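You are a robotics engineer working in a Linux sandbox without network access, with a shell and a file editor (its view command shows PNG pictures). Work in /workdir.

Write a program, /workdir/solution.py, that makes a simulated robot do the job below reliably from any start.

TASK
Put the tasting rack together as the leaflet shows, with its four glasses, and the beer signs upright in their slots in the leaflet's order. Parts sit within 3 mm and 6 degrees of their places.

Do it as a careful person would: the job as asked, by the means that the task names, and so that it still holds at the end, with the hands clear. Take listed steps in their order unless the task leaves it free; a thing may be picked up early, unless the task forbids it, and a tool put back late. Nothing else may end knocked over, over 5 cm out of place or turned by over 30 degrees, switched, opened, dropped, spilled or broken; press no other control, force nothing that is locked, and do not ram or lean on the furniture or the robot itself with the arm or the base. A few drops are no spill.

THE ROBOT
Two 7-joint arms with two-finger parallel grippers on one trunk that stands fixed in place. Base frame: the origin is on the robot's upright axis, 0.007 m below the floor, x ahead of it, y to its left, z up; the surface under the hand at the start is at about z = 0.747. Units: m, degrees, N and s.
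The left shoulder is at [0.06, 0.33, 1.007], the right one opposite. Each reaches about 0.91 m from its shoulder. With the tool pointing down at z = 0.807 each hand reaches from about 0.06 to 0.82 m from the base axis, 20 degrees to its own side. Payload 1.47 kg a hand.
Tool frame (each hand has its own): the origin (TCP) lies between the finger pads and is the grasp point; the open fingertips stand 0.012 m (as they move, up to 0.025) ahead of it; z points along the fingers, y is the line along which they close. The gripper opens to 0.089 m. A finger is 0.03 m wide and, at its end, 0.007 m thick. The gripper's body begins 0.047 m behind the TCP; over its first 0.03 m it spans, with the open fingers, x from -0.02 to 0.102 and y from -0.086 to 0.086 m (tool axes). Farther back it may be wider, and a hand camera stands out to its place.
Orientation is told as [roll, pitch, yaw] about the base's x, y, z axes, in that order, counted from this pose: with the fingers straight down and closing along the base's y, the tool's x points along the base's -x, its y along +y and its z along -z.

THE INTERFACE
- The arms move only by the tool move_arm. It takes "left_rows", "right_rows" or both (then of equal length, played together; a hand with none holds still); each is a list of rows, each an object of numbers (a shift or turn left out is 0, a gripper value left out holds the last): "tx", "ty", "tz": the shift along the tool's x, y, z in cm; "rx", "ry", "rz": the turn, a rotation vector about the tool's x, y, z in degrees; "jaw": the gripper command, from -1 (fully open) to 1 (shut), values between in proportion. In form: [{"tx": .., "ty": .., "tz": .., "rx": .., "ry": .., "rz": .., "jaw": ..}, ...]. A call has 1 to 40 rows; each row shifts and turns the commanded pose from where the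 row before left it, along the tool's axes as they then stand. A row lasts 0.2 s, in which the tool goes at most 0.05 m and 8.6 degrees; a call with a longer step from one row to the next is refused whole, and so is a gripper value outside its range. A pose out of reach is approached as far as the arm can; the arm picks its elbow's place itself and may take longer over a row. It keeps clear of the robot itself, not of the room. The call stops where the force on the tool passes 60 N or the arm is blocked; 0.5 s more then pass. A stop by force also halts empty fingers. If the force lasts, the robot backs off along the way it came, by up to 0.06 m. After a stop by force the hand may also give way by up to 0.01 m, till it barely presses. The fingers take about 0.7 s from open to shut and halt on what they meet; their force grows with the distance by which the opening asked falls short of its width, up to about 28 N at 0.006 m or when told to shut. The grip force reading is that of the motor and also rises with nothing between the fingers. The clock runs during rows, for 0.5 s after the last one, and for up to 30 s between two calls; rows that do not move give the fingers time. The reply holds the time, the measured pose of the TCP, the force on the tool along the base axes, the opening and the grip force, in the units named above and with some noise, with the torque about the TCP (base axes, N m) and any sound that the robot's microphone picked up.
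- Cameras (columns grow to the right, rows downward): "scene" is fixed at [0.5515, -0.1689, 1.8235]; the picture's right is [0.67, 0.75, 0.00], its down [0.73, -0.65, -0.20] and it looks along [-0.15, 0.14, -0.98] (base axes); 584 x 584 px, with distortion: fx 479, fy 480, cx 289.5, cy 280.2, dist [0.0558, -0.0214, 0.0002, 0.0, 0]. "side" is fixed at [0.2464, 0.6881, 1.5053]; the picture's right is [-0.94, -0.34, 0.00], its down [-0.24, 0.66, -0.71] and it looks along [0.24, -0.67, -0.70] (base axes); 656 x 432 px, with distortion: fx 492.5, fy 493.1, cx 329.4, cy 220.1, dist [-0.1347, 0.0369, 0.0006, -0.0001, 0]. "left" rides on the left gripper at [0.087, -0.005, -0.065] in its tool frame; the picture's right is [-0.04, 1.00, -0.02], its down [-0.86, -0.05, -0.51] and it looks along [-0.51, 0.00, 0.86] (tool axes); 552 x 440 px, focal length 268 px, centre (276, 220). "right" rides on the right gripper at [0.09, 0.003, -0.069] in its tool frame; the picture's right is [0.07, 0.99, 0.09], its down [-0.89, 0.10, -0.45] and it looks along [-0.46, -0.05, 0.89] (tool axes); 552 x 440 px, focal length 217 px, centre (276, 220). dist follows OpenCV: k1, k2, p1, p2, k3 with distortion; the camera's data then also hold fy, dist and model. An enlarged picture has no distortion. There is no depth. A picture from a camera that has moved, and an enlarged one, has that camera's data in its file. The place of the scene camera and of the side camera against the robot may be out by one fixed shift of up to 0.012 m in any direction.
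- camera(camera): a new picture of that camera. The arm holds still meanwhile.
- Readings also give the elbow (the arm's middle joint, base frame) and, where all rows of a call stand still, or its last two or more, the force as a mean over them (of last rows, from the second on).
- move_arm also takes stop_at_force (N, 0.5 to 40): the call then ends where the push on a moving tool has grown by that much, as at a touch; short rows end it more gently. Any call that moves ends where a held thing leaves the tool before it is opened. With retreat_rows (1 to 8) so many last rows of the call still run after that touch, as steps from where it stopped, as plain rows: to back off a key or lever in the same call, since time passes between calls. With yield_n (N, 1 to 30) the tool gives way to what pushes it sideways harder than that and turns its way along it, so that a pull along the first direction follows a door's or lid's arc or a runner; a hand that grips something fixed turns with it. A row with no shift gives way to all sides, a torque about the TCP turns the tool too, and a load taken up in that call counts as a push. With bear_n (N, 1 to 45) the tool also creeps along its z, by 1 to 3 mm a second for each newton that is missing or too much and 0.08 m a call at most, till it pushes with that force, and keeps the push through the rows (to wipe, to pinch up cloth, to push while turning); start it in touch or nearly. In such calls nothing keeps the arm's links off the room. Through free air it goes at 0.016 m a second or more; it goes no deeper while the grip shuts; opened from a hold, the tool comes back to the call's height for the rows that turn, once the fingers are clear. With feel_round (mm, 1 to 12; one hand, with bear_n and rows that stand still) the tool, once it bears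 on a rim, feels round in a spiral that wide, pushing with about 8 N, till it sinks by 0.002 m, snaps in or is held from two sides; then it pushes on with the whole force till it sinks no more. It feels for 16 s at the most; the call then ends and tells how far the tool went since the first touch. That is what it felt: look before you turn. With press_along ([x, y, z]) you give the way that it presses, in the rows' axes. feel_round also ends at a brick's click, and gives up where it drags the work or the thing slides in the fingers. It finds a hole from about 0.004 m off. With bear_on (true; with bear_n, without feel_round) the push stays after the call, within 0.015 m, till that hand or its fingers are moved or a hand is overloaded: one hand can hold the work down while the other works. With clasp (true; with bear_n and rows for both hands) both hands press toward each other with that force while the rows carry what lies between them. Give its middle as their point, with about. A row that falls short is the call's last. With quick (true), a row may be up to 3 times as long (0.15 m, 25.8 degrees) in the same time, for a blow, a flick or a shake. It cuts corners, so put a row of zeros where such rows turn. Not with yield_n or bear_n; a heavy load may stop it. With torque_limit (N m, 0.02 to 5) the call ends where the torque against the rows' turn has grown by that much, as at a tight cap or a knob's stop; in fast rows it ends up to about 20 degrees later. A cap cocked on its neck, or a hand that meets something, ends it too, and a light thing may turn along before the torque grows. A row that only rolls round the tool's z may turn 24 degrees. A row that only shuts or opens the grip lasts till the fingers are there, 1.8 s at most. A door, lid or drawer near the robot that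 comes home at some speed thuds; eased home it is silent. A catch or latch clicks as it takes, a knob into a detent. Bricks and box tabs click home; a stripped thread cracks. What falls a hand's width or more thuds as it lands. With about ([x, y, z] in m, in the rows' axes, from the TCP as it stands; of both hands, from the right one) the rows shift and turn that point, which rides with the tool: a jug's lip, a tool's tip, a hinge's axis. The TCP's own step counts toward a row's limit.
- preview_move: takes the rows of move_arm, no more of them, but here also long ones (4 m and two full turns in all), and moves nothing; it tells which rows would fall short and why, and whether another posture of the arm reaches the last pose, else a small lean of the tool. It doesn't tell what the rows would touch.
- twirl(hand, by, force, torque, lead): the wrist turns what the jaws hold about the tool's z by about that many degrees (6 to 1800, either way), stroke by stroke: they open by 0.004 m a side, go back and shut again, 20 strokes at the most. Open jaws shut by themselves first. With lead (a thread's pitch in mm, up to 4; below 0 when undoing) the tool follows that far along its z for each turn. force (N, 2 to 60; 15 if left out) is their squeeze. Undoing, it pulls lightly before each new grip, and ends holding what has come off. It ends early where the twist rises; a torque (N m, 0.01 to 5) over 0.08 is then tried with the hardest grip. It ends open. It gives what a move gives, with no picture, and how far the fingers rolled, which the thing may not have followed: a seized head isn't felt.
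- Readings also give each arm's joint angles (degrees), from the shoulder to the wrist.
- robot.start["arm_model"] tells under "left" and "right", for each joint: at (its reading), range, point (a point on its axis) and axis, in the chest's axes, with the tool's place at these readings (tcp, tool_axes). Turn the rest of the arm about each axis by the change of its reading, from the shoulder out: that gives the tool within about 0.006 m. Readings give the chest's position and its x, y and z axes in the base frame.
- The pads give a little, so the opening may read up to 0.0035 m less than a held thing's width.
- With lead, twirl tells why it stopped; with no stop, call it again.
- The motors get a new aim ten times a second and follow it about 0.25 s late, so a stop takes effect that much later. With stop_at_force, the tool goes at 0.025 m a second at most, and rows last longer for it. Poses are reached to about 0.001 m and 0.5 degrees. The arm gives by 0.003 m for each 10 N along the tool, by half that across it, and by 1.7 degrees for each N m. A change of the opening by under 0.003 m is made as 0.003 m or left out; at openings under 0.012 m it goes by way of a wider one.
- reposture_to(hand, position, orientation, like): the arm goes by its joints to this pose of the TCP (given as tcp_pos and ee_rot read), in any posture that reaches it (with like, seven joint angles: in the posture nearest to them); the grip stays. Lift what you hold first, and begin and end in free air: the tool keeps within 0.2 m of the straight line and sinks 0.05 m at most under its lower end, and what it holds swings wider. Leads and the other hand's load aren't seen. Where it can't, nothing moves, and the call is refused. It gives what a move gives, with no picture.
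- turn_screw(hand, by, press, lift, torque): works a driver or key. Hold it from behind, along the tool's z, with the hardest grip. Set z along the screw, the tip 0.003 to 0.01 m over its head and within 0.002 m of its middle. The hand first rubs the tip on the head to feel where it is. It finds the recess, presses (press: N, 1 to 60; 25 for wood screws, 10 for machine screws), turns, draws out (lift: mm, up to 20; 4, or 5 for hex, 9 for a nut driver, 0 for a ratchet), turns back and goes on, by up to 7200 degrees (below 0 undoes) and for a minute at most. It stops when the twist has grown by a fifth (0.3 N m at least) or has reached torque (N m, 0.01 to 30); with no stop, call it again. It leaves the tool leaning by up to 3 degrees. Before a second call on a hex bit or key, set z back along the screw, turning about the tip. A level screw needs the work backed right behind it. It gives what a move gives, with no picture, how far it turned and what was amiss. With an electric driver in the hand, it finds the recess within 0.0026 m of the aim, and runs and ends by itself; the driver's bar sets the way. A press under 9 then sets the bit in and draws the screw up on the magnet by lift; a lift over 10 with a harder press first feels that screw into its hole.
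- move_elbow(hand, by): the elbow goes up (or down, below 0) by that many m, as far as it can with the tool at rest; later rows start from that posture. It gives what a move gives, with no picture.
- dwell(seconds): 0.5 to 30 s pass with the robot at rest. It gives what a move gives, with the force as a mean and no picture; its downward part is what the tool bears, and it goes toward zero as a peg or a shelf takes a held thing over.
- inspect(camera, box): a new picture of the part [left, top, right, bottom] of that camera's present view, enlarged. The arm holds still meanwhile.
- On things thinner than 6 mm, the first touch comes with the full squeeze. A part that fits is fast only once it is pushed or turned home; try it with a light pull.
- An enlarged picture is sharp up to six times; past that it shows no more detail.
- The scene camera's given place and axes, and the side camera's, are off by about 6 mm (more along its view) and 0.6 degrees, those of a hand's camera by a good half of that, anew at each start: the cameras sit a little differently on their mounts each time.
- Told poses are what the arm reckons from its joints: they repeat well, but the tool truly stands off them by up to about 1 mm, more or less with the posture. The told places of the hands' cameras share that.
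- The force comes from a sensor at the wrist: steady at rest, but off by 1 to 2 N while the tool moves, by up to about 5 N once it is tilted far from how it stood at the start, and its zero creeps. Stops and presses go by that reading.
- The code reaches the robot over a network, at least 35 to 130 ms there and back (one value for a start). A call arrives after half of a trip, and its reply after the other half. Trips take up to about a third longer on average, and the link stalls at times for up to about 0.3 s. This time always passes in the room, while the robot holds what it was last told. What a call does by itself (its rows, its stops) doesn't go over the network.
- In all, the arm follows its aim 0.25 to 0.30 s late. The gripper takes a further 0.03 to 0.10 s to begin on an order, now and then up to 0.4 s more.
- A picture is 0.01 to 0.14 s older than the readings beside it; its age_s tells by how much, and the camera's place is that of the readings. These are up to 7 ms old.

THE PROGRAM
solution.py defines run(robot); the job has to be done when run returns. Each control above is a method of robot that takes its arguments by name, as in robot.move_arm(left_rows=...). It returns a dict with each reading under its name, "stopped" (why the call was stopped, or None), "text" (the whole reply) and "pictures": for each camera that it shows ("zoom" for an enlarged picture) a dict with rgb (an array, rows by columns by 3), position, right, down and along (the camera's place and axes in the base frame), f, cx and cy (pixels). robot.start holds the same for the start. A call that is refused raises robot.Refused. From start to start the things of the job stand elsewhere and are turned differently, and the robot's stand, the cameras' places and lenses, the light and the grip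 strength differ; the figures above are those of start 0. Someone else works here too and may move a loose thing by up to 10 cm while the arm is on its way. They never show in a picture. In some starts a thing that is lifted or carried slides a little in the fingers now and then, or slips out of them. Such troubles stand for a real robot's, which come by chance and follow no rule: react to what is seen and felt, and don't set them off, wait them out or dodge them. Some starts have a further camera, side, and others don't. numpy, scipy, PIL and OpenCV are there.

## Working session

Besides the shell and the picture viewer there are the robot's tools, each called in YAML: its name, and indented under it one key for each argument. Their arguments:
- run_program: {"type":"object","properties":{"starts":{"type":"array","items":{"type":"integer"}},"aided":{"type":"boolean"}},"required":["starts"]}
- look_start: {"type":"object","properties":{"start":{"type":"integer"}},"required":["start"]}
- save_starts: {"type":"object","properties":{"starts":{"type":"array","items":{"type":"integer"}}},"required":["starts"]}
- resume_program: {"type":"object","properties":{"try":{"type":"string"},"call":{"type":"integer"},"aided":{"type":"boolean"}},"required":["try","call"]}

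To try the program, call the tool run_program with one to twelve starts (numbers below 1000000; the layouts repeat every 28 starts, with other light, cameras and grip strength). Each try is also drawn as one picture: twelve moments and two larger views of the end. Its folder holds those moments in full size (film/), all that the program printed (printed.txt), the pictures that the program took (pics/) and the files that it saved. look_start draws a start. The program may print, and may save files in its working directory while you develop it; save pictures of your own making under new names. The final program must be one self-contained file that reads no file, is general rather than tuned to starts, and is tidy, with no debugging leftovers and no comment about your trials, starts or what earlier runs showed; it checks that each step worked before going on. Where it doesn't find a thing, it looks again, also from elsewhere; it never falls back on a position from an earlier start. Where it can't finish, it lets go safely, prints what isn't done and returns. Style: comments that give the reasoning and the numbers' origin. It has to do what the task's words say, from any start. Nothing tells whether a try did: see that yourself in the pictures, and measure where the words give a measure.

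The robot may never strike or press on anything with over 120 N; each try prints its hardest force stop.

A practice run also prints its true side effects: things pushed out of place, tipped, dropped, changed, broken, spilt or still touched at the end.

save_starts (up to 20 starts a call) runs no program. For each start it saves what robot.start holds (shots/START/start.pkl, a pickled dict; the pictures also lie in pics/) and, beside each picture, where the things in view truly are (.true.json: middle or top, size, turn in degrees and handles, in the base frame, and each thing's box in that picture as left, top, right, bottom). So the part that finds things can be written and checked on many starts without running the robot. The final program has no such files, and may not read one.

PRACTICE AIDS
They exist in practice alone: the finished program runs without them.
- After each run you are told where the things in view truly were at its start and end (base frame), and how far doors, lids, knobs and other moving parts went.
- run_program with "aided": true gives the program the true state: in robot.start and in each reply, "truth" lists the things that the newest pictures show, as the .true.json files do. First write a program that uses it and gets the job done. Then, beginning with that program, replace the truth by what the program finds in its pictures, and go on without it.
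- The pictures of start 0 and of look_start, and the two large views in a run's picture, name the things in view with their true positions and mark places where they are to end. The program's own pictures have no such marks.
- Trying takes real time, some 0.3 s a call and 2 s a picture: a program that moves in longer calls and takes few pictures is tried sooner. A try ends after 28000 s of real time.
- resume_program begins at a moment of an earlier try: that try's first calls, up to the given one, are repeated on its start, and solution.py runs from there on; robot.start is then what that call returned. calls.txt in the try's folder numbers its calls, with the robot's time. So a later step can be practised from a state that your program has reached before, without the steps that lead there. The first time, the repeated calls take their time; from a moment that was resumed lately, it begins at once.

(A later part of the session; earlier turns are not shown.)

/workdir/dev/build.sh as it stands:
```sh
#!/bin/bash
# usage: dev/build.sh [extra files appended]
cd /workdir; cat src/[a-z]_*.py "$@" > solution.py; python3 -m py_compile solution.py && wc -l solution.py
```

```bash
cd /workdir && dev/build.sh && ls runs | tail -3 && cat src/h_move.py src/g_rig.py src/f_arm.py
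```

```text
2533 solution.py
030_start94
030_start95
030_start96


# ---------------------------------------------------------------------------
# Moving about without touching anything
# ---------------------------------------------------------------------------

# Where a hand may stand to look at a spot: how far short of it, and how high over the table.
LOW_STANDS = ((0.0, 0.22), (0.1, 0.2), (0.2, 0.19), (0.27, 0.22), (0.35, 0.27), (0.45, 0.33), (0.55, 0.33))
HIGH_STANDS = ((-0.03, 0.3), (0.04, 0.3), (0.11, 0.3), (0.2, 0.3), (0.3, 0.3))
# Where else it may wait: how far ahead, out to its own side and over the table, and how turned (degrees).
PARKING = list(itertools.product((0.3, 0.4, 0.5, 0.6), (0.25, 0.35, 0.47), (0.28, 0.4), (90, 180, 270)))


class Mover:
    """Plans free motion among the things that are known so far."""

    ARM_GAP = 0.03

    def __init__(self, robot):
        self.rig = Rig(robot)
        self.arms = list(self.rig.arms.values())
        self.known = []
        self.table, self.table_z = None, TABLE_ABOUT

    def others(self, *bodies):
        return [body for body in self.known if body not in bodies]

    def obstacles(self, *without):
        return [box for body in self.others(*without) for box in body.bulk()]

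    def wall_room(self, posture):
        """How far the arm's moving links stay inside the table's far and side edges, where walls may stand."""
        local = apply(inverse(self.table[0]), posture.centres[2:])
        inside = np.minimum(self.table[1][0] - local[:, 0], self.table[1][1] - np.abs(local[:, 1]))
        return (inside - posture.radii[2:]).min()

    def strain(self, arm, tool):
        """How awkward a pose is: near a wall, near a joint's limit, or on the other arm's side."""
        posture = Posture(arm.shoulder, tool)
        if not posture.possible():
            return np.inf
        room = self.wall_room(posture)
        return (max(0.025 - room, 0) / 0.02 + 30 * (room < 0.003)
                + max(posture.reach - 0.6, 0) / 0.04 + max(0.3 - posture.reach, 0) / 0.08
                + max(50 * DEG - posture.from_stop, 0) / (15 * DEG) + max(35 * DEG - posture.bend, 0) / (20 * DEG)
                + max(-arm.outward * tool[1, 3], 0) / 0.2)

    def raised(self, arm, tool, height):
        """A pose lifted to this height, and drawn toward the shoulder as far as the arm's reach then demands."""
        if height < tool[2, 3] + MM:
            return tool
        tool, inward = shift(z=height - tool[2, 3]) @ tool, unit((arm.shoulder - tool[:3, 3]) * (1, 1, 0))
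        for _ in range(3):
            tool = frame(inward * max(Posture(arm.shoulder, tool).reach + 0.004 - Posture.STRETCHED, 0)) @ tool
        return tool

    def route(self, arm, goal):
        """Up, across and down to `goal`, just high enough to clear everything; None if no height does."""
        start = arm.command
        bulk = skin(hand_boxes(np.eye(4), arm.width) + (arm.load.bulk(arm.in_hand) if arm.load else []))
        boxes = self.obstacles(arm.load)
        # A loose glass may have been moved since it was seen, so its surroundings are avoided where reach allows.
        around = [span(frame(body.T[:3, 3]), (-0.13, 0.13), (-0.13, 0.13), (0, GLASS[2] * body.size.mm))
                  for body in self.others(arm.load) if body.name == "glass" and not body.seat]

        def climb_is_free(low, high):
            """Straight up is how the hand got there. On a slant, it must not come nearer to anything."""
            least = min(clearance(apply(low, bulk), boxes) - MM, 0.008)
            return norm(high[:2, 3] - low[:2, 3]) < MM or all(
                clearance(apply(pose, bulk), boxes) > least for pose in straight(low, high, 0.01))

        # The way bows where the elbow would else fold back into a wall, or swing out as the wrist comes straight.
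        for bow, avoided, rise in itertools.product((0, 0.5, 1), (boxes + around, boxes), np.arange(0, 0.3, 0.02)):
            up, over = (self.raised(arm, T, min(start[2, 3], goal[2, 3]) + rise) for T in (start, goal))
            across = arm.sweep(up, over, bow)
            # The margin covers half the distance between two rows.
            if not all(clearance(apply(pose, bulk), avoided) > 0.023 for pose in [up] + across[::-1]):
                continue
            postures = [Posture(arm.shoulder, pose) for pose in (start, goal, up, *across)]
            rooms, bends = zip(*((self.wall_room(posture), posture.bend) for posture in postures))
            if (min(rooms) > min(*rooms[:2], 0.003) - 0.003 and min(bends) > min(*bends[:2], 28 * DEG) - 7 * DEG
                    and all(posture.reach < Posture.STRETCHED + 0.005 for posture in postures[2:])
                    and climb_is_free(start, up) and climb_is_free(goal, over)):
                return ([] if up is start else arm.sweep(start, up)) + across + (
                    [goal] if over is goal else arm.sweep(over, goal))
        return None

    def passes(self, arm, poses, postures):
        """Whether the arm, at each of these poses, keeps off each of the other arm's postures."""
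        own = [Posture(arm.shoulder, pose) for pose in poses]
        return all(a.gap(b) > self.ARM_GAP for a in own for b in postures)

    def go(self, arm, poses, width=None):
        load = arm.load
        stop = arm.follow(poses, width)
        if load and not arm.load:
            raise Mishap(f"the {load.name} slipped out of the fingers")
        if stop:
            raise Impasse(f"the {arm.side} arm stopped: {stop}")

    def untwist(self, arm, tolerated=15):
        """Bring an arm's elbow up. The hand strays by about 1 cm for each step of that."""
        postures = arm.untwisting(tolerated)
        bulk = skin(hand_boxes(arm.tool, arm.width) + (arm.load.bulk() if arm.load else []))
        if postures and clearance(bulk, self.obstacles(arm.load)) > 0.011 * len(postures):
            with contextlib.suppress(arm.robot.Refused):
                for joints in postures:
                    arm.reposture(joints)

    def roam(self, arm, path, width):
        """Follow a free path, with a halt to bring the elbow up wherever it would drift far, or too near a wall."""
        def drifted(pose, joints):
            room, best = (self.wall_room(Posture(arm.shoulder, pose, elbow))
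                          for elbow in (arm.chain(joints)[1][3, 0], None))
            return room < min(best - 0.006, 0.01) or abs(joints[2]) > max(abs(arm.joints[2]) + 20, 40)

        while path:
            count = next((k for k, far in enumerate(map(drifted, path, arm.foresee(path))) if far and k), len(path))
            self.go(arm, path[:count], width)
            path = path[count:]
            if path:
                self.untwist(arm, tolerated=2)

    def travel(self, arm, goal, width=None):
        """Bring a hand to `goal`; the other one makes way first if it has to."""
        if not arm.load:
            self.untwist(arm)
        path = self.route(arm, goal)
        if path is None:
            raise Impasse(f"no free way for the {arm.side} hand")
        if not self.passes(arm, path[::-2], [arm.other.posture]):
            self.watch(arm.other, arm.other.command[None, :3, 3], path, need=0.0)
        self.roam(arm, path, width)

    def watch(self, arm, points, busy, need=8.0, stands=LOW_STANDS, along=0 * Z, inertia=0.2):
        """Put an idle hand where it sees the points and is clear of the other hand's poses `busy`.

        `need` weighs the view against the arm's strain; `inertia` is what any move has to gain.
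        A line of sight `along` that direction is preferred.
        """
        self.untwist(arm)
        other, target = arm.other, points.mean(0)
        postures = [other.posture] + [Posture(other.shoulder, pose) for pose in busy[::-2]]
        screens = hand_boxes(busy[-1], other.width) + postures[1].boxes() + solids_of(self.others(other.load))
        options = [arm.command]
        for x, y, high, spin in PARKING:
            place = np.array([x, arm.outward * y, self.table_z + high])
            options.append(tool_pose(place, arm.bearing(place) + spin * DEG))
        for degrees, (away, high) in itertools.product(range(0, 360, 15), stands):
            heading = np.array([np.cos(degrees * DEG), np.sin(degrees * DEG)])
            options.append(tool_pose([*(target[:2] - away * heading), self.table_z + high], degrees * DEG))

        def cost(tool):
            effort = self.strain(arm, tool)
            if effort == np.inf or tool[0, 3] < 0.27 or not self.passes(arm, [tool], postures):
                return np.inf
            sight = self.rig.sight(arm.side, tool)
            turning = abs(Posture(arm.shoulder, tool).spin - arm.posture.spin)
            line = sight.T[:3, 3] - target
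            view = 1 - in_sight(sight, points, screens) + norm(line) - 0.5 * abs(unit(line) @ along)
            return (effort + need * view
                    + norm(tool[:3, 3] - arm.command[:3, 3]) + 0.05 * turning + inertia * (tool is not arm.command))

        for tool in cheapest_first(options, cost):
            if tool is arm.command:
                return
            path = self.route(arm, tool)
            # Arms that stand close already may part, so only a further approach rules a way out.
            least = min(self.ARM_GAP, Posture(arm.shoulder, arm.command).gap(other.posture) - 0.01)
            if path and all(Posture(arm.shoulder, pose).gap(other.posture) > least for pose in path):
                self.roam(arm, path, OPEN)
                return
        raise Impasse(f"no place for the {arm.side} hand to wait")


def clearance(points, boxes):
    """The least distance of the points from the boxes, as far as it is under 5 cm."""
    least, low, high = 0.05, points.min(0), points.max(0)
    for T, half in boxes:
        extent = np.abs(T[:3, :3]) @ half + max(least, 0)
        if ((T[:3, 3] + extent > low) & (T[:3, 3] - extent < high)).all():
            least = min(least, box_distance(points, (T, half)).min())
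    return least


def cheapest_first(options, cost):
    """The options whose cost is finite, in its order."""
    costs = [cost(option) for option in options]
    return [options[k] for k in np.argsort(costs) if costs[k] < np.inf]


class Rig:
    """Both arms, and the cameras that every start has."""

    CAMERAS = ("left", "right", "scene")

    def __init__(self, robot):
        self.robot = robot
        self.arms = {side: Arm(robot, side) for side in ("left", "right")}
        self.arms["left"].other, self.arms["right"].other = self.arms["right"], self.arms["left"]
        self.mounts = {camera: Error() for camera in self.CAMERAS}
        self.first = {camera: View(robot.start["pictures"][camera], self.mounts[camera], screens=self.screens(camera))
                      for camera in self.CAMERAS}
        self.brackets = {side: inverse(arm.tool) @ self.first[side].told for side, arm in self.arms.items()}

    def screens(self, camera):
        """The robot's parts that can block a camera's view; a hand's camera sits in front of its own arm."""
        boxes = []
        for side, arm in self.arms.items():
            boxes += finger_boxes(arm.tool, arm.width) + palm_boxes(arm.tool) if side == camera else arm.boxes()
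        return boxes

    def sight(self, camera, tool=None):
        """A camera's geometry without a new picture: as it stands, or with its open hand at `tool`."""
        view = copy.copy(self.first[camera])
        view.wobble = Error()
        view.screens = self.screens(camera) if tool is None else finger_boxes(tool, OPEN) + palm_boxes(tool)
        if camera in self.arms:
            view.told = (self.arms[camera].tool if tool is None else tool) @ self.brackets[camera]
        return view

    def picture(self, camera):
        picture = self.robot.camera(camera=camera)["pictures"][camera]
        return View(picture, self.mounts[camera], screens=self.screens(camera))

    def close_up(self, camera, points, margin=0.02):
        """A picture enlarged round these points, by the six times at most up to which it is sharp."""
        sight = self.sight(camera)
        pixels = sight.project(points[:, None] + margin * np.r_[np.eye(3), -np.eye(3)]).reshape(-1, 2)
        pixels = np.clip(pixels[pixels[:, 0] > -1e4], 0, sight.extent)
        if not len(pixels):
            return self.picture(camera)
        half = np.clip((np.ptp(pixels, axis=0) / sight.extent).max(), 1 / 6, 1) * sight.extent / 2
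        middle = np.clip((pixels.min(0) + pixels.max(0)) / 2, half, sight.extent - half)
        box = np.rint(np.r_[middle - half, middle + half]).astype(int).tolist()
        picture = self.robot.inspect(camera=camera, box=box)["pictures"]["zoom"]
        return View(picture, self.mounts[camera], screens=sight.screens)


def in_sight(view, points, boxes=()):
    """The share of the points that a camera has a free view of."""
    return (view.shows(view.project(points), 8) & ~hidden(points, view.T[:3, 3], [*view.screens, *boxes])).mean()


# ---------------------------------------------------------------------------
# The arms
# ---------------------------------------------------------------------------

ROW_SHIFT, ROW_TURN = 0.045, 8.0 * DEG                 # a little under a row's limits
ROW_KEYS = ("tx", "ty", "tz", "rx", "ry", "rz")


class Mishap(Exception):
    """A step did not work out; the job looks again and tries anew."""


class Impasse(Mishap):
    """No safe motion was found, so the same plan need not be tried again."""


def tool_pose(position, yaw, swing=(0, 0, 0)):
    """Fingers down, turned about the vertical, then tilted by a rotation vector."""
    return frame(position) @ turn(swing) @ turn(Z * yaw) @ FINGERS_DOWN


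def straight(start, goal, step):
    """Poses from after `start` up to `goal`, at most `step` apart."""
    change = six_of(inverse(start) @ goal)
    count = int(max(norm(change[:3]) / step, norm(change[3:]) / ROW_TURN)) + 1
    return [start @ nudge(change * k / count) for k in range(1, count + 1)]


class Arm:
    def __init__(self, robot, side):
        start = robot.start
        self.robot, self.side, self.model = robot, side, start["arm_model"][side]
        self.chest = frame(start["chest position"], np.transpose(start["chest axes"]))
        self.shoulder = apply(self.chest, self.model["point"][0])
        self.outward = np.sign(self.shoulder[1])
        self.read(start)
        # Rows count from the commanded pose, which no reply tells, so it is kept here.
        self.command = self.tool
        self.other = None
        self.load, self.in_hand = None, None            # the held body and its frame in the tool's

    def read(self, reply):
        def value(name):
            return np.array(reply[f"{self.side}_{name}"])

        rotation = Rotation.from_euler("xyz", value("ee_rot"), degrees=True).as_matrix()
        self.tool = frame(value("tcp_pos"), rotation) @ FINGERS_DOWN
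        self.width, self.joints = float(value("width")), value("joint angles")
        self.posture = Posture(self.shoulder, self.tool, value("elbow"))

    def boxes(self):
        return hand_boxes(self.tool, self.width) + self.posture.boxes()

    def bearing(self, position):
        return np.arctan2(*(position - self.shoulder)[1::-1])

    def coordinates(self, tool):
        """Position, turn against the arm's bearing (counted from the last joint's stop) and tilt."""
        spin = Posture(self.shoulder, tool).spin
        if abs(wrap(spin)) < 20 * DEG:                  # only the joint's reading tells which stop is near
            spin = np.pi + self.outward * self.joints[6] * DEG
        pivot = np.cross(-Z, tool[:3, 2])
        swing = unit(pivot) * np.arctan2(norm(pivot), -tool[2, 2])
        against = yaw_of(turn(-swing) @ tool @ FINGERS_DOWN) - self.bearing(tool[:3, 3])
        return np.r_[tool[:3, 3], spin + wrap(against - spin), swing]

    def sweep(self, start, goal, bow=0.0):
        """Poses on the way to `goal`, which turn so as not to pass the last joint's stop.

        With a `bow` of 1, the middle of the way lies 16 cm further forward, and the fingers point down there.
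        """
        first, last = self.coordinates(start), self.coordinates(goal)

        def pose(share):
            c = first + share * (last - first)
            c += 4 * share * (1 - share) * bow * np.r_[0.16, 0, 0, 0, -c[4:]]
            return tool_pose(c[:3], c[3] + self.bearing(c[:3]), c[4:])

        shares = np.linspace(0, 1, 9)
        steps = np.array([six_of(inverse(pose(a)) @ pose(b)) for a, b in zip(shares, shares[1:])])
        rows = np.r_[0, np.cumsum(np.maximum(norm(steps[:, :3]) / ROW_SHIFT, norm(steps[:, 3:]) / ROW_TURN) + 1e-9)]
        # Two shorter rows at each end ease the motion in and out.
        count = int(rows[-1] / 0.95) + 3
        pace = np.minimum(np.minimum(np.arange(1, count + 1), np.arange(count, 0, -1)), 3)
        return [pose(share) for share in np.interp(np.cumsum(pace) / pace.sum(), rows / rows[-1], shares)]

    def follow(self, poses, width=None, **options):
        """Move through the poses, one a row. Returns why the arm stopped short, or None."""
        for first in range(0, len(poses), 40):
            rows = []
            for pose in poses[first:first + 40]:
                step = six_of(inverse(self.command) @ pose) * np.repeat([100, 1 / DEG], 3)
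                rows.append(dict(zip(ROW_KEYS, step.tolist())))
                if width is not None:
                    rows[-1]["jaw"] = float(np.clip(1 - 2 * width / OPEN, -1, 1))
                self.command = pose
            before = self.tool
            try:
                reply = self.robot.move_arm(**{f"{self.side}_rows": rows}, **options)
            except self.robot.Refused as refusal:
                self.command = self.tool
                return str(refusal)
            self.update(reply)
            miss = six_of(inverse(self.command) @ self.tool)
            if reply["stopped"] or norm(miss[:3]) > 0.008:
                self.command = self.tool                # the robot now aims at where it is
                return reply["stopped"] or "it ended elsewhere"
            # The kept pose drifts with the way gone, while a reading is always good to about 0.5 mm.
            trust = min(0.3 + norm(self.tool[:3, 3] - before[:3, 3]) / 0.3, 1)
            self.command = self.command @ nudge(miss * np.repeat([trust, 0.3], 3))
        return None

    def update(self, reply):
        for arm in (self, self.other):
            arm.read(reply)
            if arm.load:
                arm.load.T = arm.tool @ arm.in_hand
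                if arm.width < 0.0012:                  # the thinnest part, less what the pads give
                    arm.load = None

    def chain(self, joints):
        """The tool's pose at these joint angles, and each joint's axis (a point and a direction)."""
        T, axes = self.chest, []
        for point, axis, angle in zip(self.model["point"], self.model["axis"], (joints - self.model["at"]) * DEG):
            axes.append((apply(T, point), T[:3, :3] @ axis))
            T = T @ frame(point) @ turn(np.multiply(axis, angle)) @ frame(np.negative(point))
        return T @ frame(self.model["tcp"], np.transpose(self.model["tool_axes"])), np.array(axes)

    def solve(self, joints, tool, rounds, fixed=()):
        """Joint angles that come nearer to a tool pose by the least change, with the `fixed` ones left alone."""
        for _ in range(rounds):
            T, axes = self.chain(joints)
            slopes = np.c_[np.cross(axes[:, 1], T[:3, 3] - axes[:, 0]), axes[:, 1]].T
            slopes[:, fixed] = 0
            miss = np.r_[tool[:3, 3] - T[:3, 3], six_of(tool @ inverse(T))[3:]]
            step = np.linalg.solve(slopes.T @ slopes + 0.05 ** 2 * np.eye(7), slopes.T @ miss) / DEG
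            joints = joints + step / max(np.abs(step).max() / 20, 1)
        return joints

    def foresee(self, poses):
        """The joint angles along a path. Rows change them as little as they can, and so let the elbow drift."""
        joints = self.joints
        for pose in poses:
            joints = self.solve(joints, pose, 2)
            yield joints

    def untwisting(self, tolerated):
        """Joint angles, 30 degrees apart, that bring the elbow up while the tool stays about where it is.

        The elbow is up with the third joint at zero. Far off that, it swings out or the first joint meets its stop.
        """
        if abs(self.joints[2]) < tolerated:
            return []
        goal = np.array([self.bearing(self.tool[:3, 3]) / DEG, 0, 0, 90, 0, 90, self.joints[6]])
        goal = self.solve(goal, self.tool, 40, [2])
        if abs(goal[4] - self.joints[4]) > 60:          # the wrist would flip over
            return []
        count = int(np.abs(goal - self.joints).max() / 30) + 1
        postures = [self.solve(joints, self.tool, 2, [0]) for joints in np.linspace(self.joints, goal, count + 1)[1:]]
        return [np.r_[joints[:6], np.clip(joints[6], -158, 158)] for joints in postures]   # short of its stops

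    def reposture(self, joints):
        tool = self.chain(joints)[0]
        angles = Rotation.from_matrix((tool @ FINGERS_DOWN)[:3, :3]).as_euler("xyz", degrees=True)
        self.update(self.robot.reposture_to(hand=self.side, position=tool[:3, 3].tolist(),
                                            orientation=angles.tolist(), like=joints.tolist()))
        self.command = self.tool
```

```bash
cd /workdir && cat src/j_survey.py
```

```text
# ---------------------------------------------------------------------------
# Getting to know the table
# ---------------------------------------------------------------------------

HAND_MOUNT = spread(3, 3, 5, 0.4, 0.4, 0.4)            # the cameras' errors, as the manual gives them
SCENE_MOUNT = spread(8, 8, 14, 0.6, 0.6, 0.6)
WOBBLE = spread(0.4, 0.4, 0.4, 0.06, 0.06, 0.06)       # the true tool against the told one
# Where the table is looked over, in shares of its half depth and half width.
LOOKOUTS = ((0, 0.5), (0, -0.4), (0, 0.05), (-0.5, 0.65), (0.4, -0.6), (0.5, 0.6), (-0.5, -0.6), (-0.6, -0.05))


class Surveyor(Mover):
    """Finds the things, and gauges the cameras on the paddle."""

    def __init__(self, robot):
        super().__init__(robot)
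        self.size = Size(SIZE_ABOUT)
        self.leaflet = Body("leaflet", leaflet_shape(), Size())
        self.paddle = Body("paddle", paddle_shape(), self.size)
        self.block = Body("block", block_shape(), self.size)
        self.rest = Body("rest", Shape(), Size())
        self.rail = Rail(self.size)
        self.uprights = [Upright(self.size) for _ in range(2)]
        self.signs = [Sign(self.size) for _ in STATIONS]
        self.glasses = [Glass(self.size) for _ in STATIONS]
        for part, (x, y, degrees) in zip(self.uprights + self.signs, STOCK):
            part.seat = Seat(self.block.at(x, y, 0, degrees), self.block)
        self.gauged = []                                # the pictures in which the cameras are gauged
        self.examined = []                              # the spots at which a lost part was looked for

    @property
    def parts(self):
        return [*self.uprights, self.rail, *self.signs, *self.glasses]

    def carry_along(self, holder):
        """Put what sits in the block or on the paddle where that now is. Returns these parts."""
        riders = [part for part in self.parts if part.seat and part.seat.holder is holder]
        for part in riders:
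            part.T = part.seat.T
        return riders

    # -- the cameras --------------------------------------------------------

    def gauge(self, view):
        """Add a picture of the paddle to those from which the cameras' true places are worked out."""
        fit([view], [self.paddle], {view.wobble: spread(7, 7, 9, 0.5, 0.5, 0.6)})
        share, count = support([view], self.paddle)
        if share < 0.55 or count < 15:
            view.wobble.T = np.eye(4)
            return False
        self.gauged.append(view)
        priors = {self.paddle: spread(8, 8, 6, 0, 0, 2), self.size: 0.03}
        priors.update({mount: SCENE_MOUNT if camera == "scene" else HAND_MOUNT
                       for camera, mount in self.rig.mounts.items()})
        priors.update({seen.wobble: WOBBLE for seen in self.gauged})
        fit(self.gauged, [self.paddle], priors, search=False)
        self.table_z = self.paddle.T[2, 3] - BOARD[2] * self.size.mm
        return True

    def find_furniture(self, views):
        self.leaflet.T, self.leaflet.size.mm = leaflet_guess(views, self.table_z)
        self.table = table_box(shaded(views, self.leaflet.solids()), self.table_z)

    def sighting(self, view, guess):
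        """The paddle as one picture shows it: how well its edges match, the picture, the paddle."""
        seen = Body("paddle", self.paddle.shape, Size(self.size.mm), guess)
        fit([view], [seen], {seen: spread(12, 8, 0, 0, 0, 2), seen.size: 0.05})
        share, count = support([view], seen)
        return share * count / (count + 15), view, seen

    def first_look(self, views):
        """Find the paddle while the cameras still disagree, so in each picture by itself."""
        for error in [*self.rig.mounts.values(), *(view.wobble for view in views)]:
            error.T = np.eye(4)
        self.table_z, self.size.mm, self.known, self.gauged = TABLE_ABOUT, SIZE_ABOUT, [self.leaflet], []
        self.find_furniture(views)
        guesses = self.wood_guesses(views, self.paddle, BOARD[2])
        # Any wood matches about a third of the edges.
        sightings = max(([self.sighting(view, guess) for view in views] for guess in guesses),
                        key=lambda found: sum(max(score - 0.33, 0) ** 2 for score, _, _ in found))
        score, _, seen = best_of(sightings)
        if score < 0.62:
            return False
        self.paddle.T, self.size.mm = seen.T, seen.size.mm
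        self.known.append(self.paddle)
        for score, view, seen in sightings:
            if score > 0.62:
                offset = inverse(view.told) @ seen.T
                offset[:3, 3] *= self.size.mm / seen.size.mm   # a larger paddle looks the same from farther off
                view.wobble.T = inverse(view.T) @ self.paddle.T @ inverse(offset)
                self.gauge(view)
        return bool(self.gauged)

    def gauge_pose(self, arm, spin, outward, sideways):
        """A pose that looks at the paddle with about this turn and these tilts of the hand (degrees)."""
        samples = np.random.default_rng(0).uniform((-150, 5, 0.25, -30, 0.2), (150, 40, 0.36, 30, 1.1), (300, 5))
        options = []
        for along, slant, distance, twist, share in samples:
            aim = self.paddle.at(along)[:3, 3]
            ahead = flat((0, 0, 0), arm.bearing(aim))
            tool = tool_pose(aim, yaw_of(ahead) + arm.outward * (spin + twist) * DEG,
                             apply(ahead, (sideways, -outward, 0)) * share * DEG)
            eye = distance * np.array([np.sin(slant * DEG), 0, -np.cos(slant * DEG)])
            tool = tool @ frame(eye - self.rig.brackets[arm.side][:3, 3])
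            # The glasses are not known yet, so the fingers stay well above their height.
            if tool[2, 3] > self.table_z + 0.18 and tool[0, 3] > 0.25:
                options.append((tool, abs(along) / 150 + abs(twist) / 60 - 2 * share))
        for tool, _ in cheapest_first(options, lambda option: option[1] + self.strain(arm, option[0])):
            if clearance(skin(hand_boxes(tool, OPEN)), self.obstacles()) > 0.045 and self.route(arm, tool):
                return tool
        return None

    def gauge_cameras(self):
        """Look at the paddle from all round: turns reveal a camera's offset across the tool, tilts along it.

        Returns whether the pictures agree, which they don't if the paddle was moved meanwhile.
        """
        missed = 0
        for arm in self.arms:
            poses = [(80, 0, 25), (150, 30, 0), (220, -15, 0), (290, 0, -25)]
            for pose in poses[::1 if arm.joints[6] < 0 else -1]:
                tool = self.gauge_pose(arm, *pose)
                if tool is not None:
                    self.travel(arm, tool)
                    missed += not self.gauge(self.rig.close_up(arm.side, self.paddle.corners()[:8], 0.01))
        return missed < 2 and all(norm(view.wobble.T[:3, 3]) < 0.002 and support([view], self.paddle)[0] > 0.45
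                                  for view in self.gauged)

    # -- looking ------------------------------------------------------------

    def face(self, arm, spot, radius, stands=LOW_STANDS):
        """Turn a hand's camera on a circle on the table."""
        self.watch(arm, ring(spot, radius), [arm.other.command], need=10, stands=stands)

    def nearer_arm(self, spot):
        return min(self.arms, key=lambda arm: norm(spot - arm.shoulder))

    def look_round(self, spot):
        arm = self.nearer_arm(spot)
        self.face(arm, spot, 0.22, HIGH_STANDS)
        return self.rig.picture(arm.side)

    def pictures_of(self, points, margin):
        return [self.rig.close_up(camera, points, margin) for camera in Rig.CAMERAS
                if in_sight(self.rig.sight(camera), points) > 0.5]

    def look_closely(self, points, margin, along=0 * Z, inertia=2.0):
        near = self.nearer_arm(points.mean(0))
        self.watch(near, points, [near.other.command], along=along, inertia=inertia)
        self.watch(near.other, points, [near.command], inertia=inertia)
        return self.pictures_of(points, margin)

    def look_over(self, lookout):
        return self.look_round(apply(self.table[0], self.table[1] * (*lookout, 0)))

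    def search(self, name, find, views):
        """Try `find` on the pictures, and add new ones from elsewhere till it succeeds."""
        lookouts = list(LOOKOUTS[2:] + LOOKOUTS[:2])
        while not find(views[-6:]):
            if not lookouts:
                raise Mishap(f"the {name} cannot be found")
            views += [self.look_over(lookouts.pop(0)), self.look_over(lookouts.pop(0)), self.rig.picture("scene")]

    def settle(self, views, body, guess, *priors):
        """Fit a body from a guess, with each of the ever looser priors; a looser one has to fit clearly better.

        Returns the share of its edges that is confirmed, less if few are in sight.
        """
        results = []
        for looseness, prior in enumerate(priors):
            body.T = guess
            fit(views, [body], {body: prior * body.SEEN}, self.others(body))
            share, count = support(views, body, self.others(body))
            results.append((share * count / (count + 6) - 0.08 * looseness, body.T))
        score, body.T = best_of(results)
        return score

    def wood_guesses(self, views, body, height):
        z = self.table_z + height * self.size.mm
        wood = wood_map(shaded(views, solids_of(self.known)), z, self.table)
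        return [guess for _, guess in stamp_guesses(wood, body, z, 360 if body is self.paddle else 180)]

    def find_holder(self, views, holder):
        """Find the block or the paddle. Their holes, and what stands in these, tell which way round they lie."""
        bodies = [holder, *self.carry_along(holder)]
        self.known = self.others(*bodies)
        results = []
        for guess in self.wood_guesses(views, holder, BLOCK[2]):
            self.settle(views, holder, guess, spread(10, 10, 0, 0, 0, 3))
            for holder.T in (holder.T, holder.at(degrees=180)):
                self.carry_along(holder)
                shares = [support(views, body, bodies)[0] for body in bodies]
                results.append(((shares[0] + np.mean(shares)) / 2, holder.T))
        score, holder.T = best_of(results)
        self.carry_along(holder)
        self.known += bodies
        return score > 0.55

    def rail_guesses(self, views):
        """It lies on a rest as thick as itself, or beside that, or aslant on it."""
        return self.wood_guesses(views, self.rail, 1.7 * RAIL[2])[:2]

    def map_rest(self, views, middle):
        """Whatever further wood shows round the rail's first place is its rest, which the fingers must spare."""
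        z = self.table_z + RAIL[2] * MM
        wood = wood_map(shaded(views, solids_of(self.known)), z, self.table)
        cells = at_height(GROUND[::2, ::2][wood[::2, ::2] > 0.3], z)
        half = np.array([CELL / MM, CELL / MM, RAIL[2] / 2])
        boxes = [(cell / MM - Z * half, half) for cell in cells if norm(cell - middle) < 0.24]
        self.rest.shape.keep_out = self.rest.shape.patterned = boxes
        self.known = [*self.others(self.rest), self.rest]

    def bare_table(self, points, *without):
        """Where on the table nothing is known to stand."""
        points = at_height(points[..., :2], self.table_z + 0.01)
        free = box_distance(points, self.table) < -0.01
        for box in self.obstacles(*without):
            free &= box_distance(points, box) > 0.012
        return free

    def glass_guesses(self, views, count):
        """The frames of up to so many glasses that are not known, standing anywhere on the table."""
        probe, middle = Glass(self.size), at_height(self.table[0][:2, 3], self.table_z)
        guesses = scan_guesses(shaded(views, self.leaflet.solids()), probe, middle, norm(self.table[1][:2]),
                               lambda places: self.bare_table(places, self.rest), count + 4)
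        results = [(self.settle(views, probe, guess, spread(3, 3, 0, 0, 0, 0)) + match, probe.T)
                   for match, guess in guesses]
        return [T for score, T in distinct(results, count, 0.045) if score > 0.9]

    def find_glasses(self, views):
        missing = [glass for glass in self.glasses if glass not in self.known]
        for glass, glass.T in zip(missing, self.glass_guesses(views, len(missing))):
            self.known.append(glass)
        return all(glass in self.known for glass in self.glasses)

    # -- parts that are not where they were ---------------------------------

    def busy_spots(self, views, part, middle, radius, apart):
        """Where something unknown shows round `middle`, on the table or on one of the boards; the likeliest first."""
        fields = [strange_edges(view, self.known) for view in views]
        extent = part.extent()
        near = (norm(GROUND - middle[:2]) < radius) & (box_distance(at_height(GROUND, self.table_z), self.table) < 0)
        surfaces, bare = [], near
        for board in {self.paddle, self.block, self.rail} & set(self.known):
            box = board.solids()[0]
            outside = box_distance(at_height(GROUND, box[0][2, 3]), (box[0], box[1] + Z))
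            surfaces.append((board.T[2, 3], near & (outside < 0.005)))
            bare = bare & ((outside > -0.015) | (board is self.rail))
        spots = []
        for z, there in [(self.table_z, bare), *surfaces]:
            if there.any():
                busy = busy_map(views, fields, z + extent.min() / 2 + 0.005, np.median(extent) / 2) * there
                spots += [(busy[peak], shift(*GROUND[peak], z)) for peak in peaks(busy, 8)]
        return [spot[:3, 3] for _, spot in distinct(spots, 12, apart)]

    def resting_guesses(self, views, part, middle):
        """The frames in which the part fits enlarged pictures of a spot fairly well; the best first."""
        fields = [strange_edges(view, self.known) for view in views]
        guesses = [guess for spot in self.busy_spots(views, part, middle, 0.04, 0.015)[:2]
                   for guess in tumbled_guesses(views, fields, part, spot)]
        results = [(self.confirm(views, part, guess), part.T) for _, guess in distinct(guesses, 5, 0.004, 10 * DEG)]
        return [T for score, T in distinct(results, 2, 0.004) if score > 0.6]

    def confirm(self, views, part, guess):
        """Fit a part from a guess, and line the pictures up on it. Returns the share of its edges that they show."""
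        views = [copy.copy(view) for view in views]
        for view in views:
            view.wobble = Error()
        self.settle(views, part, guess, part.loose(1.5), part.loose(5))
        # The scene camera was gauged in pictures that were not enlarged, so it is known less well.
        priors = {view.wobble: WOBBLE * (3 if view.mount is self.rig.mounts["scene"] else 1.5) for view in views}
        fit(views, [part], {part: part.loose(0.8) * part.SEEN, **priors}, self.known)
        share, count = support(views, part, self.known)
        return share * count / (count + 6) * self.plausible(part)

    def plausible(self, part):
        """Whether a part can be where a fit has put it: neither inside something nor the same as another part."""
        middle, extent = part.corners().mean(0), part.extent()
        core = middle + np.outer((-0.2, 0, 0.2), part.T[:3, 2]) * extent[2]
        return (middle[2] > self.table_z
                and clearance(core, self.obstacles(self.rail, self.rest)) > max(extent.min() / 2 - 0.01, 0)
                and all(norm(middle - body.corners().mean(0)) > 0.012 for body in self.known if body.name == part.name))

    def find_part(self, part, guesses):
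        """Check the guesses in enlarged pictures. One that is in doubt gets a second look, from elsewhere."""
        for guess in guesses:
            score = self.confirm(self.look_closely(part.corners(guess), 0.03), part, guess)
            if 0.55 < score <= part.PROOF:
                views = self.look_closely(part.corners(), 0.03, along=2 * part.T[:3, 1], inertia=-3.0)
                score = self.confirm(views, part, part.T)
            if score > part.PROOF:
                part.T = part.alike()[0]
                self.known.append(part)
                return True
        return False

    def find_fallen(self, views, part, middle, radius):
        """Look for a part round `middle`. No spot is examined more than twice."""
        if (part is self.rail and self.find_part(part, self.rail_guesses(views))
                or part in self.glasses and self.find_part(part, self.glass_guesses(views, 1))):
            return True
        spots = [spot for spot in self.busy_spots(views, part, middle, radius, 0.035)
                 if sum(norm(spot - other) < 0.025 for other in self.examined) < 2]
        for spot in spots[:3]:
            self.examined.append(spot)
            close = self.look_closely(ring(spot + 0.01 * Z, part.extent().max() / 2), 0.035)
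            if self.find_part(part, self.resting_guesses(close, part, spot)):
                if part in self.signs:
                    self.find_top(part)
                return True
        return False

    def locate(self, part, likely=()):
        """Find a part anew: where it was, all round there, where else it is likely to be, all over the table."""
        middle, part.seat = at_height(part.T[:2, 3], self.table_z), None
        self.known, self.examined = self.others(part), []
        if self.find_part(part, [part.T] + [T for T in likely if norm(T[:2, 3] - middle[:2]) < 0.03]):
            return
        near = self.nearer_arm(middle)
        for radius in (0.14, 0.26):                     # it may have been moved by 10 cm, or bounced farther
            for arm in (near, near.other):
                self.face(arm, middle, radius)
            if self.find_fallen(self.pictures_of(middle[None], radius + 0.03), part, middle, radius):
                return
        if not self.find_part(part, likely):
            self.search(part.name, lambda views: views and self.find_fallen(views[-3:], part, middle, np.inf), [])

    def find_top(self, sign):
        """A fallen sign is nearly square and looks the same either way up, but for its lettering."""
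        arm = self.nearer_arm(sign.T[:3, 3])
        self.watch(arm, sign.corners(), [arm.other.command], need=10, along=2 * sign.T[:3, 1])
        views = self.pictures_of(sign.corners(), 0.015)
        _, sign.T = best_of([(self.settle(views, sign, guess, sign.loose(1)), sign.T)
                             for guess in (sign.T, sign.T @ sign.about_middle(90 * Y))])
        if sum(lettering_height(view, sign, self.others(sign)) for view in views) < 0:
            sign.T = sign.T @ sign.about_middle(180 * Y)

    # -- the leaflet --------------------------------------------------------

    def read_leaflet(self, camera, approach):
        """The colours of the signs in the drawing of the finished rack, from the handle on, or None."""
        panel = np.array([self.leaflet.at(x, y, 1)[:3, 3] for x in np.linspace(*PANEL[0], 8)[1:-1]
                          for y in np.linspace(*PANEL[1], 6)[1:-1]])
        if approach:
            arm = self.rig.arms[camera]
            self.watch(arm, panel, [arm.other.command], need=10, inertia=-3.0)
        if in_sight(self.rig.sight(camera), panel) < 0.9:
            return None
        return drawn_signs(self.rig.close_up(camera, panel, 0.04), self.leaflet)

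    def sign_colours(self, stands):
        """The four signs' colours in one picture, or None."""
        tops = np.array([sign.at(x, 0, 40)[:3, 3] for sign in self.signs for x in (-20, 20)])
        arm = self.nearer_arm(tops.mean(0))
        self.watch(arm, tops, [arm.other.command], need=10, stands=stands)
        view = self.rig.close_up(arm.side, tops, 0.05)
        self.settle([view], self.block, self.block.T, spread(2, 2, 0, 0, 0, 1))
        self.carry_along(self.block)
        if min(self.settle([view], sign, sign.T, spread(0.7, 0.7, 0, 3, 0, 1.5)) for sign in self.signs) < 0.4:
            return None
        colours = [top_colour(view, sign, self.known) for sign in self.signs]
        return None if any(colour is None for colour in colours) else np.array(colours)

    def order_signs(self):
        """Sort the signs as drawn. The best pairing does not depend on a camera's colour cast or gain."""
        readers = [("scene", False), ("left", False), ("right", False), ("left", True), ("right", True)]
        for reader, stands in zip(2 * readers, itertools.cycle((LOW_STANDS, HIGH_STANDS))):
            drawn = self.read_leaflet(*reader)
            if drawn is None:
                continue
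            seen = self.sign_colours(stands)
            if seen is None:
                self.find_stock([self.rig.picture(camera) for camera in Rig.CAMERAS])
                continue
            likeness = tints(drawn) @ tints(seen).T
            (first, order), (second, _) = sorted(((likeness[range(4), order].sum(), order)
                                                  for order in itertools.permutations(range(4))), reverse=True)[:2]
            if first > 0.88 and first - second > 0.1:   # 1 for a perfect match
                self.signs = [self.signs[k] for k in order]
                return
        raise Mishap("the signs cannot be matched with the leaflet")

    def find_stock(self, views):
        """Find the block, and any upright or sign that is not in its slot there."""
        self.search("block", lambda newest: self.find_holder(newest, self.block), views)
        for part in self.carry_along(self.block):
            share, count = support(views[-6:], part, self.known)
            if share < 0.3 and count > 10:
                self.locate(part)

    def gauge_scene(self, views):
        """The arms may have hidden the paddle from the scene camera so far. The last picture is that camera's."""
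        self.gauge(views[-1])
        return any(view.mount is views[-1].mount for view in self.gauged)

    def survey(self):
        views = list(self.rig.first.values())
        for arm in self.arms:
            self.untwist(arm)
        for _ in range(3):
            self.search("paddle", self.first_look, views)
            agreed = self.gauge_cameras()
            views = (views if agreed else []) + [*map(self.look_over, LOOKOUTS[:2]), self.rig.picture("scene")]
            if agreed:
                break
        self.search("paddle", self.gauge_scene, views)
        self.find_furniture(views[-6:])
        self.find_stock(views)
        self.search("rail", lambda newest: self.find_part(self.rail, self.rail_guesses(newest)), views)
        self.map_rest(views[-6:], self.rail.T[:3, 3])
        self.search("fourth glass", self.find_glasses, views)
        self.order_signs()
```

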